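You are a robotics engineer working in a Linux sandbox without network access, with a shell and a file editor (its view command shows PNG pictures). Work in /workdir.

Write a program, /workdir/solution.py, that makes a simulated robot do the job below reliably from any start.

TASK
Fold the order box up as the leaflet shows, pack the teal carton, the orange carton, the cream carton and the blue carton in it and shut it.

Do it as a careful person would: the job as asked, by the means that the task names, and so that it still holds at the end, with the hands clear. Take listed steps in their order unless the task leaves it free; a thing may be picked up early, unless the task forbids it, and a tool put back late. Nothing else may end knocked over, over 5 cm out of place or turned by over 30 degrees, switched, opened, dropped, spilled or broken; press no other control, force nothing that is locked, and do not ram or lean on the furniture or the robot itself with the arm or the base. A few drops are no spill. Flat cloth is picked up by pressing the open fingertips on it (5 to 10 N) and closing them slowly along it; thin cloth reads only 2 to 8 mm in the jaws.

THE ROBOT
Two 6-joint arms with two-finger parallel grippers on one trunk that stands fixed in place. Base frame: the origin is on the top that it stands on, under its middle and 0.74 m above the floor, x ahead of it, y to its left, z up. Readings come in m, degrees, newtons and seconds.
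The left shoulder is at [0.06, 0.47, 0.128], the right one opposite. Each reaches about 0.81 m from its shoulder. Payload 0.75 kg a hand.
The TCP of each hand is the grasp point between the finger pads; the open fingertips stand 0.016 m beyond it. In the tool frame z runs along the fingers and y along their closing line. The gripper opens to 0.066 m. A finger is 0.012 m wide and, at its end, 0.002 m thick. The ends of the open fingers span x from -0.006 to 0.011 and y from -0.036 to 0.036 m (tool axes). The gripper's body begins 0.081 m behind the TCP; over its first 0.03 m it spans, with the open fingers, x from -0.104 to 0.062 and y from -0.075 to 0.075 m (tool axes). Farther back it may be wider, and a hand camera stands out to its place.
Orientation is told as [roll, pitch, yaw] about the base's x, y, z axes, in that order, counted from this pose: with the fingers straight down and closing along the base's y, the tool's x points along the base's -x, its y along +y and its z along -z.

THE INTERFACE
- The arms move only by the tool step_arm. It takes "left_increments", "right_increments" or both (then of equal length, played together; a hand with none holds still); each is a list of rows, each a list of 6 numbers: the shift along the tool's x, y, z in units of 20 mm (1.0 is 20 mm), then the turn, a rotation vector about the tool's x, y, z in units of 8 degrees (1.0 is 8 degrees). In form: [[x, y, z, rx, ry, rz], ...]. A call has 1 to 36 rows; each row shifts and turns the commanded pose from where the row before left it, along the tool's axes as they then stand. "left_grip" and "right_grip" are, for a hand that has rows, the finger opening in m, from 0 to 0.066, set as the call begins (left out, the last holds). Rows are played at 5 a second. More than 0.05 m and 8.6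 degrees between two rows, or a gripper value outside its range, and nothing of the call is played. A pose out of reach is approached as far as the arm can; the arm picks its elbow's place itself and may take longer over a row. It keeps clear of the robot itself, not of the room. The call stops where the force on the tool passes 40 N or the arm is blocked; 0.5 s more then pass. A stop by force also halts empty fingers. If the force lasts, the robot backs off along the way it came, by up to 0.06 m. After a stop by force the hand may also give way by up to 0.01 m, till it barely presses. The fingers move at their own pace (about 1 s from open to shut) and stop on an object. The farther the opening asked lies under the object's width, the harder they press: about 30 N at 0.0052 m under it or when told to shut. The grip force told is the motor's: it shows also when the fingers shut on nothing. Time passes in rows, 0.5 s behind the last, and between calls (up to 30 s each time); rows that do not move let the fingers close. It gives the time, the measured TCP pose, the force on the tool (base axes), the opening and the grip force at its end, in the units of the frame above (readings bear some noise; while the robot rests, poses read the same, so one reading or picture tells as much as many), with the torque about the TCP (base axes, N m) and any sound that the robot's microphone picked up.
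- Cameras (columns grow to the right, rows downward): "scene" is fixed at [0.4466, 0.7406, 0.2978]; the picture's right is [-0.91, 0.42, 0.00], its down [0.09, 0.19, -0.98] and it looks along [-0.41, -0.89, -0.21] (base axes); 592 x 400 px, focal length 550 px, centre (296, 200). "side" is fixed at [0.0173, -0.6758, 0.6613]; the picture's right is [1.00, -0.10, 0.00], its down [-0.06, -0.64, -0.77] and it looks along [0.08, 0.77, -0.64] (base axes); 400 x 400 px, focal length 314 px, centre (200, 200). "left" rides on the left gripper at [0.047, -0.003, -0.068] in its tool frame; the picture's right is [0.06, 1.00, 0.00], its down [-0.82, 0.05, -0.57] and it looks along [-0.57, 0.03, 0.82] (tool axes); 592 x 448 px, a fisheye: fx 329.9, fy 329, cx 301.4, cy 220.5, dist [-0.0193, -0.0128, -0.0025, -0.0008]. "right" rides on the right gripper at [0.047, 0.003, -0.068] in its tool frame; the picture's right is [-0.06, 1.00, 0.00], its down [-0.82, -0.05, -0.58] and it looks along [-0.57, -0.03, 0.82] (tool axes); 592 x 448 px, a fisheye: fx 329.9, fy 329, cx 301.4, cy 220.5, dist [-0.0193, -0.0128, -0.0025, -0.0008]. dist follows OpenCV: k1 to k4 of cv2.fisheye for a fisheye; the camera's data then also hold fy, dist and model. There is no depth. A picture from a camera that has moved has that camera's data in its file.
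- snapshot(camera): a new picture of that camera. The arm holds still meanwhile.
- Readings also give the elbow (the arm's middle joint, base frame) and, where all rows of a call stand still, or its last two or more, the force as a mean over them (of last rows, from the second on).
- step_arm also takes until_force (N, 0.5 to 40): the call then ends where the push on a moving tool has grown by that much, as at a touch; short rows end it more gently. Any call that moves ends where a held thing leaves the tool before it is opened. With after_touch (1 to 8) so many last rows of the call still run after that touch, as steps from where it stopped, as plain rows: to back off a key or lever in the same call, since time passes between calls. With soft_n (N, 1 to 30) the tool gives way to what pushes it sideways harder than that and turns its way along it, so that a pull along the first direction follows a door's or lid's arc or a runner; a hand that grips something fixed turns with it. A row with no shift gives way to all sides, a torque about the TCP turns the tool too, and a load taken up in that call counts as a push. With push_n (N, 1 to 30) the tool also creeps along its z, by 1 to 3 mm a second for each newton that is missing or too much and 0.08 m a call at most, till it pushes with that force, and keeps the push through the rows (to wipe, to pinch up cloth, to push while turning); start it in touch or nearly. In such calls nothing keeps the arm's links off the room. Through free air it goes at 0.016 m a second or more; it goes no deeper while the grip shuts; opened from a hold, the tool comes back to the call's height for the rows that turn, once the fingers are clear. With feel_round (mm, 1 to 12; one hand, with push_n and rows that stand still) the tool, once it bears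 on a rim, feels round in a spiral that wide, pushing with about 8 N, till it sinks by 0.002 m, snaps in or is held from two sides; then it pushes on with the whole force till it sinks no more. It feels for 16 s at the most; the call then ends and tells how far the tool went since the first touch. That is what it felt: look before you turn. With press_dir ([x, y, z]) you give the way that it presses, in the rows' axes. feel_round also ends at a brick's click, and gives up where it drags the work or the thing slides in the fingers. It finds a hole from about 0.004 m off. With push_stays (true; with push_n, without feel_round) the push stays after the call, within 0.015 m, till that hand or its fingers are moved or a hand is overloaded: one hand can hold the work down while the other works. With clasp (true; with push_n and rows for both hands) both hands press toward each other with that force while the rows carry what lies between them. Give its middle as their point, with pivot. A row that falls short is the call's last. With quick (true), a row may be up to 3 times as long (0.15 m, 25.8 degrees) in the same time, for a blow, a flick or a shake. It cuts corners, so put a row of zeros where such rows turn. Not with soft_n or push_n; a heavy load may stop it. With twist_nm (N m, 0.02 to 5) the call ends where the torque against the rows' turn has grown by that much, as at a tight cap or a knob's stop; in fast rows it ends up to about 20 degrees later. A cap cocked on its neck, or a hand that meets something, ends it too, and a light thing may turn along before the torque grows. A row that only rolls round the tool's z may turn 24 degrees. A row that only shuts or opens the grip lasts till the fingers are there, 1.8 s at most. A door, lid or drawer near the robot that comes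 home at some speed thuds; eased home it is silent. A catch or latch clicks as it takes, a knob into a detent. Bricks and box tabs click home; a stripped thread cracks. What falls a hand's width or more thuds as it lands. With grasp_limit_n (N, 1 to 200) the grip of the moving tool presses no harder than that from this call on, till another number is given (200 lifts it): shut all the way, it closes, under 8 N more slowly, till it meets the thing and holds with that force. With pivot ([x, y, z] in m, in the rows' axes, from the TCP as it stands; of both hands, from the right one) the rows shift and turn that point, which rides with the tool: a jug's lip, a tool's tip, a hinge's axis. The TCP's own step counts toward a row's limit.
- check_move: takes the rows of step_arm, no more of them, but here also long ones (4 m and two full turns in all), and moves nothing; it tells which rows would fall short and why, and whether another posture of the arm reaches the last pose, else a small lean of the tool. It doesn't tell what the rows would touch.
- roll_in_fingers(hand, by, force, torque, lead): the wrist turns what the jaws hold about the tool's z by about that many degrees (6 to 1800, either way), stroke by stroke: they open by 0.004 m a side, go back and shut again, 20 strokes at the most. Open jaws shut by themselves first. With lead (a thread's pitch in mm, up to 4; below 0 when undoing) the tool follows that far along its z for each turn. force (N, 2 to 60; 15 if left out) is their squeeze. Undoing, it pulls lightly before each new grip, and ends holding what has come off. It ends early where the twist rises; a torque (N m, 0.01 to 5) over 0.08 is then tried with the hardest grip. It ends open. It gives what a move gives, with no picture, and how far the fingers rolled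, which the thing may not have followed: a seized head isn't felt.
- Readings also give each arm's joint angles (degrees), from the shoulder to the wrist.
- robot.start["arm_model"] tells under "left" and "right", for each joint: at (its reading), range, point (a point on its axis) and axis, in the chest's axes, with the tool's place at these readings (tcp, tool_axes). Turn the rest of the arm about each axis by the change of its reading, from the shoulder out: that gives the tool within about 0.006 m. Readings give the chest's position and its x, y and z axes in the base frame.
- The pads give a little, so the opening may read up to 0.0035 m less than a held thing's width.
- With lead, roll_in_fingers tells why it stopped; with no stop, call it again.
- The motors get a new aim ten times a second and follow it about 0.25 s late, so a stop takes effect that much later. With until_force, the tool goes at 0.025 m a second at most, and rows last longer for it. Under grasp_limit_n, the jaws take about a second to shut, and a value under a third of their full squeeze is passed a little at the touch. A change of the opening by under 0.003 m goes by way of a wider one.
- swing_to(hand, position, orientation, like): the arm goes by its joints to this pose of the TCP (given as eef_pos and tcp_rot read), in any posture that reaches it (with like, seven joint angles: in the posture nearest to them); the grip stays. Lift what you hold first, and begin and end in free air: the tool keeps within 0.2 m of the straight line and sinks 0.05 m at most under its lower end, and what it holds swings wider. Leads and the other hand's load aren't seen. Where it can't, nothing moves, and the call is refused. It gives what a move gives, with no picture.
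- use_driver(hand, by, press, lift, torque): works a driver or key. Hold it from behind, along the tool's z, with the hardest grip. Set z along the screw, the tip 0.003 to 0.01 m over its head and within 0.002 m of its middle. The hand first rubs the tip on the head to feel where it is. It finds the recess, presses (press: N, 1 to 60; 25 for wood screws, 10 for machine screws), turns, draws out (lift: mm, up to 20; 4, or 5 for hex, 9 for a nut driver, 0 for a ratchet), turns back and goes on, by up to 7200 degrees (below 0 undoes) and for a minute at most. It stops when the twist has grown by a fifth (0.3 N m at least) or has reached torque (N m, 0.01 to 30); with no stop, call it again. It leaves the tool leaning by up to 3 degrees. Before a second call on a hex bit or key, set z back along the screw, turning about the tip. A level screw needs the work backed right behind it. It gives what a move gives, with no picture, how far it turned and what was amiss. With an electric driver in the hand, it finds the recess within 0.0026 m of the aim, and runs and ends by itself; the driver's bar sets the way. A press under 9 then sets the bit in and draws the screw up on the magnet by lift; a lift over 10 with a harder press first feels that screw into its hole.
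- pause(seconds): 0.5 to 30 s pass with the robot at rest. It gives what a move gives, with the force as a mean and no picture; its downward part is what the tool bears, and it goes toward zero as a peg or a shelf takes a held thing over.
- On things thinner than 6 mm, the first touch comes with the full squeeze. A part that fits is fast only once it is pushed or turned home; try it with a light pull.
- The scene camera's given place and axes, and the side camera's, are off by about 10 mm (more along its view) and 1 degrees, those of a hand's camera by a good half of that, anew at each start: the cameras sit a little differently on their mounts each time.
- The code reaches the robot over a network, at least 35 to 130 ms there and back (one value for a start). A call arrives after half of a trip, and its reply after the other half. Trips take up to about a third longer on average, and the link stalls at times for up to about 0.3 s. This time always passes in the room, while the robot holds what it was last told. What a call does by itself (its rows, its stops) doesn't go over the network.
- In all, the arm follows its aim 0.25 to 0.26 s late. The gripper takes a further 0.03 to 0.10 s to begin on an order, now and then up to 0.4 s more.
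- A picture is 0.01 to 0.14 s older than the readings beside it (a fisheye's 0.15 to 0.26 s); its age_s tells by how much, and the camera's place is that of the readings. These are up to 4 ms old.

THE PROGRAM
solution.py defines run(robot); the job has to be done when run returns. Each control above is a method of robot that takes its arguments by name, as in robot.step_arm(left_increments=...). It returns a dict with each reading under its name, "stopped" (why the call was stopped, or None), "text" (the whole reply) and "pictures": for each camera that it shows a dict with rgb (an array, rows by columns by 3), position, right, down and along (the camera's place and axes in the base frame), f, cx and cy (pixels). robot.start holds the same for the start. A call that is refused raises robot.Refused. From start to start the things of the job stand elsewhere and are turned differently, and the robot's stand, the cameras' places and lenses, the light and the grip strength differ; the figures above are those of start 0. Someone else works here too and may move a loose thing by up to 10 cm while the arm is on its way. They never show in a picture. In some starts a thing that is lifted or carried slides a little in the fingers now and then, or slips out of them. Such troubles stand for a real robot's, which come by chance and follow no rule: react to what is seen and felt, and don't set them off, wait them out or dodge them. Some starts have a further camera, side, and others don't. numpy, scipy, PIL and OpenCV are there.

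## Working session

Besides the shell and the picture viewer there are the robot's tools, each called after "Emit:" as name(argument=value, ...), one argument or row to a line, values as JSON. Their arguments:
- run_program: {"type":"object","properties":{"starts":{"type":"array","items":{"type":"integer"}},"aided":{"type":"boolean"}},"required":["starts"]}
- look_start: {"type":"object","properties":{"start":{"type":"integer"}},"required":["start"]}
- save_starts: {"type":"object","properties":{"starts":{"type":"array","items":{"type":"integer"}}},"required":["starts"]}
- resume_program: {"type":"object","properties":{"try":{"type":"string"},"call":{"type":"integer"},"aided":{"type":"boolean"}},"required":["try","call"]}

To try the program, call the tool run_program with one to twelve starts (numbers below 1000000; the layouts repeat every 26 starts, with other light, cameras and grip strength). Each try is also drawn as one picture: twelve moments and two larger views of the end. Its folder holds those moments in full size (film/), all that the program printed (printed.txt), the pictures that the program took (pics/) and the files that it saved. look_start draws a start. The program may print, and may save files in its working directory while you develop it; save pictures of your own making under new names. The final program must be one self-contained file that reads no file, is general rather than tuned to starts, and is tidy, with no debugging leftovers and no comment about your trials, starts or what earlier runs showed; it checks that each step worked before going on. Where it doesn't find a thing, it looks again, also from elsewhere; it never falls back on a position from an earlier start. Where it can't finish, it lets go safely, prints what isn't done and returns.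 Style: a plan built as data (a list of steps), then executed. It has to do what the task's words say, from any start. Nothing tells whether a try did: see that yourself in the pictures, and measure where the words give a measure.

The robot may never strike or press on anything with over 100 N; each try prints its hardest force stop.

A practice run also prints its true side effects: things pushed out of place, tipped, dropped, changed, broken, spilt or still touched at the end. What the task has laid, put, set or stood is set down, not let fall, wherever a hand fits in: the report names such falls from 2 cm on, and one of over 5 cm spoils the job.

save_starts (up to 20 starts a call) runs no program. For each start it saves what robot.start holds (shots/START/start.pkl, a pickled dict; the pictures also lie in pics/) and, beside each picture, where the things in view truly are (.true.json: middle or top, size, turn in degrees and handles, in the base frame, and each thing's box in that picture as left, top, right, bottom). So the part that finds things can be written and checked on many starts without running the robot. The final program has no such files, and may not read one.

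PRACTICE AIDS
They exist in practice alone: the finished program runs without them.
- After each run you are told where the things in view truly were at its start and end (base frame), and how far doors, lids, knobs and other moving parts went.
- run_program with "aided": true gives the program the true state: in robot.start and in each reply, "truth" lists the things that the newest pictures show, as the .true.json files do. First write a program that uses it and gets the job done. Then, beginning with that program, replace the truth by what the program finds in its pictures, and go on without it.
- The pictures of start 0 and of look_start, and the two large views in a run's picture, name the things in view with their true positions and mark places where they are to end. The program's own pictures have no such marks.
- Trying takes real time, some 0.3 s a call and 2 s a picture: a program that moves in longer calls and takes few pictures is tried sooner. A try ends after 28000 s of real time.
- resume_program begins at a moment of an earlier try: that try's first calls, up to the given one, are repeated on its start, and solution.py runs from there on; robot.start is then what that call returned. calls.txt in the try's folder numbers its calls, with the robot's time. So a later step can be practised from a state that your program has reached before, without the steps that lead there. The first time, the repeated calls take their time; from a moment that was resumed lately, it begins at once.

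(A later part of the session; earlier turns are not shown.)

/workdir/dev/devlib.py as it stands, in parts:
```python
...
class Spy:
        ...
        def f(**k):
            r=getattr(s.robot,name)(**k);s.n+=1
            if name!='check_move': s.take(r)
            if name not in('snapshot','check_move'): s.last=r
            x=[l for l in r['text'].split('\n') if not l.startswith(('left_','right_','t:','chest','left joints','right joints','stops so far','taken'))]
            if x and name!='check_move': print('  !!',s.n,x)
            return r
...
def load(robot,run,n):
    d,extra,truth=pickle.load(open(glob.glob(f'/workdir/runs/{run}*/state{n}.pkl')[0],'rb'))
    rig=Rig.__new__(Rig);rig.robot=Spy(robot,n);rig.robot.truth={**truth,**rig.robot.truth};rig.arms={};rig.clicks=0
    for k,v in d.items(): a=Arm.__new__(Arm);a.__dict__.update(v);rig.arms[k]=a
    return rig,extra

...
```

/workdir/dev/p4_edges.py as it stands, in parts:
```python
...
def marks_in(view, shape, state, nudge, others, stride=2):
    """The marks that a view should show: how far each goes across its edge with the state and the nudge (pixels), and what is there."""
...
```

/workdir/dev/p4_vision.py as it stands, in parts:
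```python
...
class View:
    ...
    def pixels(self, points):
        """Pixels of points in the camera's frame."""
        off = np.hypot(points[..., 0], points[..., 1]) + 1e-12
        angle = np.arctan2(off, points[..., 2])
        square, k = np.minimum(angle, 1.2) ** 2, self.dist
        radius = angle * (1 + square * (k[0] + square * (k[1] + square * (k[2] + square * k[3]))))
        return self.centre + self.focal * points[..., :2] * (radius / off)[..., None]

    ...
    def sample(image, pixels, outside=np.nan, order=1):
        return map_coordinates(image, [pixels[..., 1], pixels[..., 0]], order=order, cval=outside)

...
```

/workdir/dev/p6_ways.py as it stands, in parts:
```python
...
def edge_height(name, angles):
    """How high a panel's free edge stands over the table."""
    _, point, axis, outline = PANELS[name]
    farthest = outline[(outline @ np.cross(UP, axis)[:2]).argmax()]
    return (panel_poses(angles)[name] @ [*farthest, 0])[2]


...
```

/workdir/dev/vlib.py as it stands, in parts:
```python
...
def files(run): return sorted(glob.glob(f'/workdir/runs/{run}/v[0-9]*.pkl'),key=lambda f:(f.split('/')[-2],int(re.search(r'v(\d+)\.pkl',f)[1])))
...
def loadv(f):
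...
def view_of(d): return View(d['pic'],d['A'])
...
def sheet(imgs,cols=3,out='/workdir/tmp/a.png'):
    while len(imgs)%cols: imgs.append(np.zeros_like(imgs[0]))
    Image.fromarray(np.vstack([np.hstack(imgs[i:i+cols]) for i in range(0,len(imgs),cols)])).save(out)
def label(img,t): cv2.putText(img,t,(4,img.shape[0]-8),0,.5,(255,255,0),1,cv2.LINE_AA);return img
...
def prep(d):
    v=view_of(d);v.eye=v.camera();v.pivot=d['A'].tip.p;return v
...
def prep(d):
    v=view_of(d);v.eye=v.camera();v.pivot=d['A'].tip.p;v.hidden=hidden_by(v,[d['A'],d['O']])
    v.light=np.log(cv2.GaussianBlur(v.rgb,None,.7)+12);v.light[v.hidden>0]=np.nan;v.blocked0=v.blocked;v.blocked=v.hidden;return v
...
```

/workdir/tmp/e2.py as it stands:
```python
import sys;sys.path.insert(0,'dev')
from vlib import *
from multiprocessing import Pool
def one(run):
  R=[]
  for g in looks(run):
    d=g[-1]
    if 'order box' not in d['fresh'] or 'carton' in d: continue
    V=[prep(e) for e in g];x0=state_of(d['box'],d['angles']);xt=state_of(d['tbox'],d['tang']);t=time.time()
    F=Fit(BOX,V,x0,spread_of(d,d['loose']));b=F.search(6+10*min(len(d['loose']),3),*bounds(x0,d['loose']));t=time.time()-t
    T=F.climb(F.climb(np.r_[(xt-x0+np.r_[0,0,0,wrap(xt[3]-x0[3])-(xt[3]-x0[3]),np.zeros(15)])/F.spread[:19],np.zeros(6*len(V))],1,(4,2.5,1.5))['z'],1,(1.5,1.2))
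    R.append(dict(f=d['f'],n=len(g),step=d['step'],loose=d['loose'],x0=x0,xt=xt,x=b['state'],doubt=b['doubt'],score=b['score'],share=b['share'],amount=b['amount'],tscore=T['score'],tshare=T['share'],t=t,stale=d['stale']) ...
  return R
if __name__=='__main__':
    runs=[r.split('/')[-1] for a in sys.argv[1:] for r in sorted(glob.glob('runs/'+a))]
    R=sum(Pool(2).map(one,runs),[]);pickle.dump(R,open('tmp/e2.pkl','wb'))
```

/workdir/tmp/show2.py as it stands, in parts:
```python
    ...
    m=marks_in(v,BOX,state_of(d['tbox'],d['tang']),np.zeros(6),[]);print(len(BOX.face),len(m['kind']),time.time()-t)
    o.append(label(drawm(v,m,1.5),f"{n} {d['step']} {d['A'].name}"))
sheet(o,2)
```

```bash
cd /workdir; cat > tmp/show3.py <<'E'
import sys;sys.path.insert(0,'dev')
from vlib import *
R={r['f']:r for r in pickle.load(open('tmp/e2.pkl','rb'))};o=[]
for n in sys.argv[1:]:
    a,b=n.split('/');f='05'+a.replace('_','_start')+'/'+b;r=R[f]
    for k in range(r['n'])[::-1]:
        d=loadv(f"/workdir/runs/{f.split('/')[0]}/v{int(b[1:])-k}.pkl");v=prep(d);img=v.rgb.copy();img[v.hidden>0]+=[30,0,0];img=img.clip(0,255).astype(np.uint8)
        for x,c in((r['xt'],(255,0,0)),(r['x'],(0,255,0))):
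            for p in marks_in(v,BOX,x,np.zeros(6),[])['pixels']: cv2.circle(img,tuple((p*16).astype(int).tolist()),12,c,-1,cv2.LINE_AA,4)
        o.append(label(img,f"{n} {d['step']} {d['A'].name}"))
sheet(o,3)
E
python3 tmp/show3.py 7_4/v43 7_4/v119 7_4/v405 7_4/v412 7_4/v487 7_0/v339 7_4/v585 7_6/v201; grep -n "misses" -A4 runs/057_start4/printed.txt | cut -c1-250; grep -A3 "## .* survey" runs/057_start4/printed.txt | cut -c1-250
```

```text
1:   misses [1.16 2.08 0.48 0.9  0.66 1.63 0.56 0.94 0.81 0.78 1.17 0.94 0.78 1.21] [0.9  0.92 0.89 0.94 0.81 0.89 0.9  0.8  0.88 0.93 0.98 0.94 0.88 0.83]
2-   off [6.32 2.64 0.  ] -0.47085877066791976
3-   room [138.1  218.56   0.  ] 91.52914122933208 0.32325007662505 -0.17108459878835486
4-## 34 t=42 cpu=5 survey box [0.14, -0.13, 0.002] 87.0 t0 
5-STATE 34
## 34 t=42 cpu=5 survey box [0.14, -0.13, 0.002] 87.0 t0 
STATE 34
   [ 1.26  0.42 -0.15 -4.08 -1.64  1.59] [ 2.9   0.52 -3.53] [-0.29  0.17 -0.23] [-0.2  -1.75  0.43]
   [ 0.25  1.24 -0.61 -3.47  0.4  -4.5 ] [ 0.37 -3.06 -2.32] [ 0.46  0.29 -0.39] [0.09 1.96 1.31]
```

View /workdir/tmp/a.png

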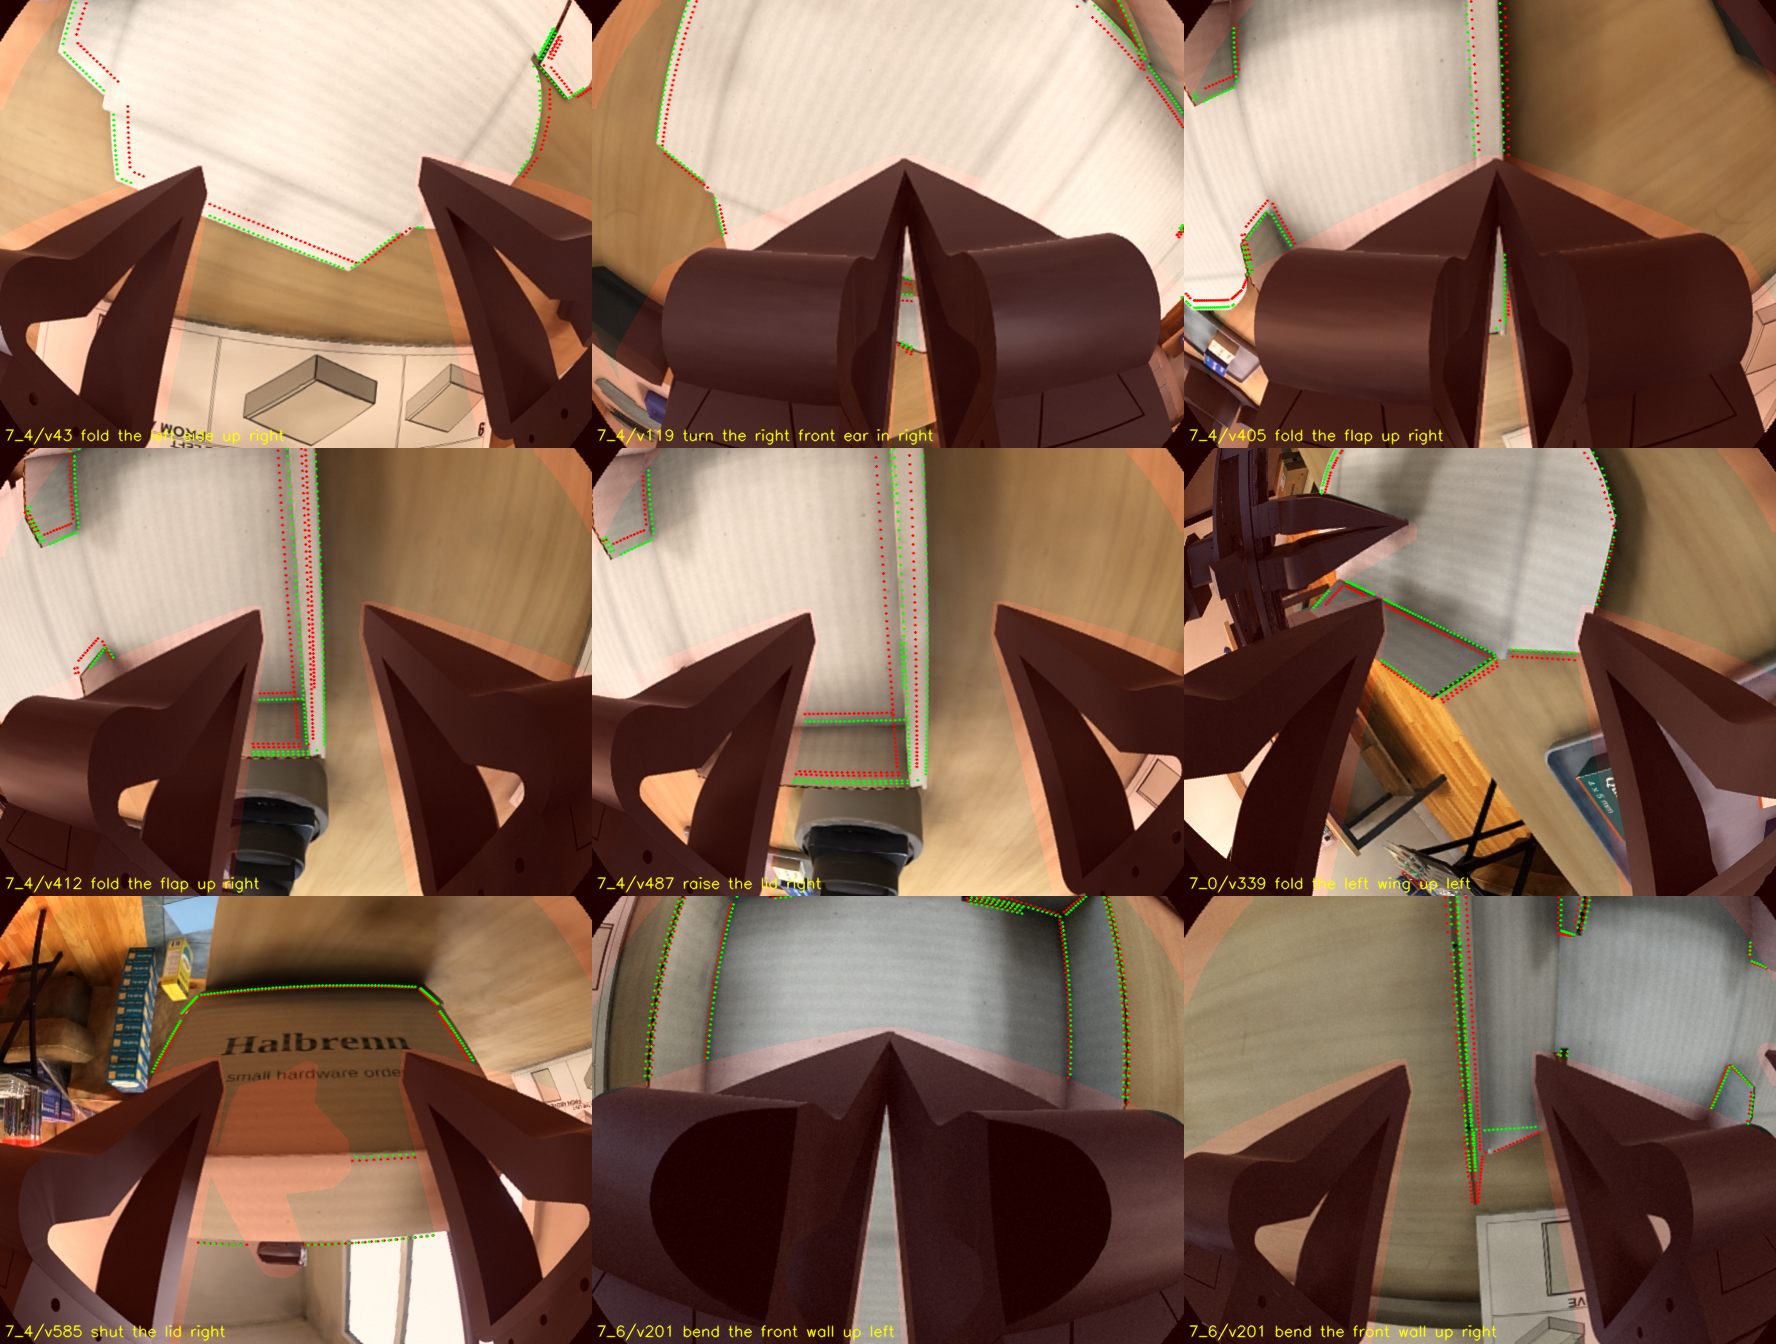

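```bash
cd /workdir; (OMP_NUM_THREADS=1 python3 tmp/e2.py '05[467]_*'; cat > tmp/r3.py <<'E'
import sys;sys.path.insert(0,'dev')
from vlib import *
R=pickle.load(open('tmp/e2.pkl','rb'));N=list(PANELS)
A=lambda x:dict(zip(N,x[4:]))
o=[]
for r in R:
    if r['n']==1 and r['loose']:
        n=r['loose'][0] if 'side' in r['loose'][0] else 'inner'
        o.append((n[0],edge_height(n,A(r['xt']))*1e3,edge_height(n,A(r['x']))*1e3,r['doubt'][4+N.index(n)],r['f'][2:]))
for x in sorted(o): print('%s %.0f>%.0f~%.0f'%x[:4]+(' '+x[4] if (x[1]>4.5)!=(x[2]>4.5) else ''),end=' | ')
print()
D=collections.defaultdict(list)
for r in R:
    if r['n']==2:
        for n in r['loose']:
            i=4+N.index(n);D[r['step'][:12]+':'+n.replace('left ','').replace('right ','')].append((r['doubt'][i],abs(r['x'][i]-r['xt'][i])))
for k,v in D.items(): print(k,len(v),'doubt',np.percentile(np.array(v)[:,0],[50,75,90]),'err',np.percentile(np.array(v)[:,1],[50,75,90,100]))
E
python3 tmp/r3.py)
```

```text
i 7>8~8 | i 8>8~9 | i 11>10~7 | i 13>13~8 | i 14>13~7 | i 14>14~8 | i 14>14~8 | i 14>14~7 | i 15>15~7 | i 16>17~8 | i 23>24~7 | i 27>27~7 | i 28>27~8 | i 30>28~7 | i 32>53~11 | i 34>34~6 | i 35>34~9 | i 36>35~9 | i 36>36~9 | i 39>26~12 | l 7>7~2 | l 8>8~2 | l 8>9~2 | l 8>8~2 | l 8>8~2 | l 8>9~2 | l 8>8~2 | l 9>9~2 | l 9>9~2 | l 9>9~2 | l 9>9~2 | l 9>9~2 | l 9>8~2 | l 9>8~2 | l 9>10~2 | l 9>9~2 | l 9>9~2 | l 10>9~2 | l 10>9~2 | l 10>9~2 | r 6>6~2 | r 7>7~2 | r 8>8~3 | r 9>8~2 | r 9>9~2 | r 9>9~2 | r 9>9~2 | r 9>9~2 | r 10>9~2 | r 10>10~2 | r 10>10~2 | r 10>10~2 | r 11>11~2 | r 13>13~2 | r 13>14~2 | r 14>14~1 | r 14>14~1 | r 14>14~1 | 
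fold the lef:side 23 doubt [0.35 0.35 0.65] err [0.84 0.98 1.19 1.31]
fold the lef:front ear 23 doubt [ 0.68  3.62 11.38] err [ 0.91  2.12  7.38 14.7 ]
fold the lef:back ear 23 doubt [0.95 1.11 1.86] err [0.45 0.54 0.8  1.79]
fold the rig:side 22 doubt [0.4  0.43 0.44] err [0.44 0.65 0.89 1.38]
fold the rig:front ear 22 doubt [1.04 1.75 2.06] err [ 0.53  1.07  1.96 13.  ]
fold the rig:back ear 22 doubt [1.11 1.74 3.5 ] err [0.27 0.54 5.09 7.3 ]
turn the rig:front ear 20 doubt [0.33 0.35 0.51] err [0.32 1.75 6.95 7.53]
turn the rig:back ear 20 doubt [0.34 0.37 0.43] err [0.54 0.77 1.06 1.37]
turn the lef:back ear 20 doubt [0.34 0.36 0.37] err [0.46 0.71 1.31 1.42]
turn the lef:front ear 20 doubt [0.29 0.31 0.32] err [0.19 0.71 1.98 7.69]
bend the fro:front 20 doubt [1.04 1.1  1.62] err [ 1.62  2.62 10.95 27.25]
bend the fro:top 20 doubt [7.76 8.05 8.98] err [ 3.84  6.47 18.29 27.13]
bend the fro:inner 20 doubt [6.97 7.23 7.61] err [ 5.99  9.56 12.85 15.87]
roll the inn:front 68 doubt [1.13 1.38 1.76] err [ 1.47  5.12 17.68 67.98]
roll the inn:top 68 doubt [4.33 8.43 9.27] err [10.12 44.61 68.28 97.75]
roll the inn:inner 68 doubt [4.51 7.58 9.24] err [ 8.61 30.16 54.69 76.82]
roll the inn:side 136 doubt [0.53 0.73 1.09] err [ 0.98  2.09 12.61 82.47]
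crease the b:back 16 doubt [0.97 1.01 1.46] err [0.54 0.7  1.03 1.42]
fold the fla:flap 13 doubt [0.36 0.47 1.05] err [1.11 1.29 1.48 1.52]
fold the lef:wing 13 doubt [0.38 0.39 0.41] err [0.35 0.52 0.53 0.62]
fold the rig:wing 13 doubt [0.35 0.37 0.38] err [0.22 0.35 0.8  1.79]
raise the li:back 11 doubt [0.92 0.95 1.07] err [0.63 0.84 1.26 1.8 ]
raise the li:lid 11 doubt [1.19 1.22 1.4 ] err [ 0.62  1.37  2.33 15.15]
shut the lid:back 34 doubt [1.   1.31 1.54] err [ 2.31  8.38 23.49 48.48]
shut the lid:lid 34 doubt [1.14 1.63 2.25] err [ 2.72  5.54 28.19 42.34]
shut the lid:flap 34 doubt [ 2.76 12.99 12.99] err [ 3.28 17.1  33.68 95.85]
```

```bash
cd /workdir; cat > tmp/c1.py <<'E'
import sys;sys.path.insert(0,'dev')
from vlib import *
D=collections.defaultdict(list)
for f in files('05[467]_*'):
    d=loadv(f)
    if not('carton' in d or not d['step']) or not d['tcart']: continue
    if not d['step'] and int(d['f'].split('/v')[1])>7: continue
    v=prep(d);C=v.eye.inv()
    def col(P):
        px=v.pixels(C@P);ok=v.sample(v.hidden,px,1,0)==0
        if ok.mean()<.7: return None
        c=np.log(np.median(v.rgb[px[ok,1].astype(int),px[ok,0].astype(int)],axis=0)+12);return [c[0]-c[1],c[2]-c[1],c.max()]
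    g=np.array([(a,b,1) for a in np.linspace(-.35,.35,7) for b in np.linspace(-.35,.35,7)])
    for n,p in d['tcart'].items():
        if n+' carton' in d['fresh'] and (n==d.get('carton') or not d['step']):
            c=col(p@(g*CARTONS[n]));w='box' if np.linalg.norm(p.p-d['tbox'].p)<.08 else 'tray'
            if c: D[n+' '+w].append(c)
    if not d['step']:
        for n,P in(('tray',d['ttray']@(g*[.02,.2,.004])),('card',d['tbox']@(g*[.2,.2,.003])),('table',d['ttray']@(g*[.2,.03,0]+[0,.13,0]))):
            c=col(P)
            if c: D[n].append(c)
for k in sorted(D): print(k,len(D[k]),*[np.percentile(np.array(D[k])[:,i],[0,10,50,90,100]) for i in range(3)])
o=[]
for r in('054_start13','054_start18','056_start3','057_start4','057_start6','057_start7'):
    for f in files(r)[:2]:
        d=loadv(f)
        if (d['A'].name=='left')==(d['ttray'].p[1]>0): o.append(label(view_of(d).rgb.astype(np.uint8),d['f']))
sheet(o)
E
python3 tmp/c1.py
```

```text
blue box 22 [-0.59 -0.57 -0.38 -0.3  -0.26] [0.42 0.51 0.57 0.73 0.74] [4.69 4.86 5.01 5.26 5.32]
blue tray 53 [-0.72 -0.57 -0.21  0.11  0.17] [-0.27 -0.12  0.48  0.69  0.76] [4.65 4.94 5.16 5.45 5.55]
card 40 [-0.06 -0.03  0.01  0.05  0.06] [-0.08 -0.08 -0.03  0.    0.02] [5.18 5.27 5.41 5.59 5.59]
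cream box 22 [-0.01 -0.01  0.03  0.08  0.1 ] [-0.23 -0.2  -0.13 -0.11 -0.07] [5.11 5.18 5.36 5.55 5.58]
cream tray 42 [-0.07 -0.06 -0.    0.1   0.16] [-0.26 -0.18 -0.07  0.03  0.37] [4.76 4.84 5.34 5.56 5.59]
orange box 22 [0.59 0.64 0.81 0.84 0.89] [-1.47 -1.44 -1.3  -0.35 -0.31] [5.11 5.15 5.27 5.43 5.56]
orange tray 51 [-0.34  0.11  0.63  0.78  0.82] [-1.62 -1.43 -0.48 -0.08  0.  ] [3.4  5.12 5.38 5.57 5.59]
table 40 [-0.    0.07  0.12  0.2   0.23] [-0.36 -0.31 -0.28 -0.17 -0.03] [4.76 4.84 5.14 5.38 5.5 ]
teal box 22 [-1.12 -1.11 -0.89 -0.66 -0.61] [-0.06 -0.05  0.02  0.06  0.07] [4.32 4.4  4.53 4.72 4.83]
teal tray 47 [-1.26 -1.12 -0.42 -0.    0.73] [-0.73 -0.07  0.03  0.07  0.08] [4.32 4.63 4.76 4.97 5.27]
tray 40 [-0.7  -0.14 -0.03  0.1   0.19] [-0.28 -0.07  0.05  0.11  0.18] [4.47 4.62 4.9  5.23 5.24]
```

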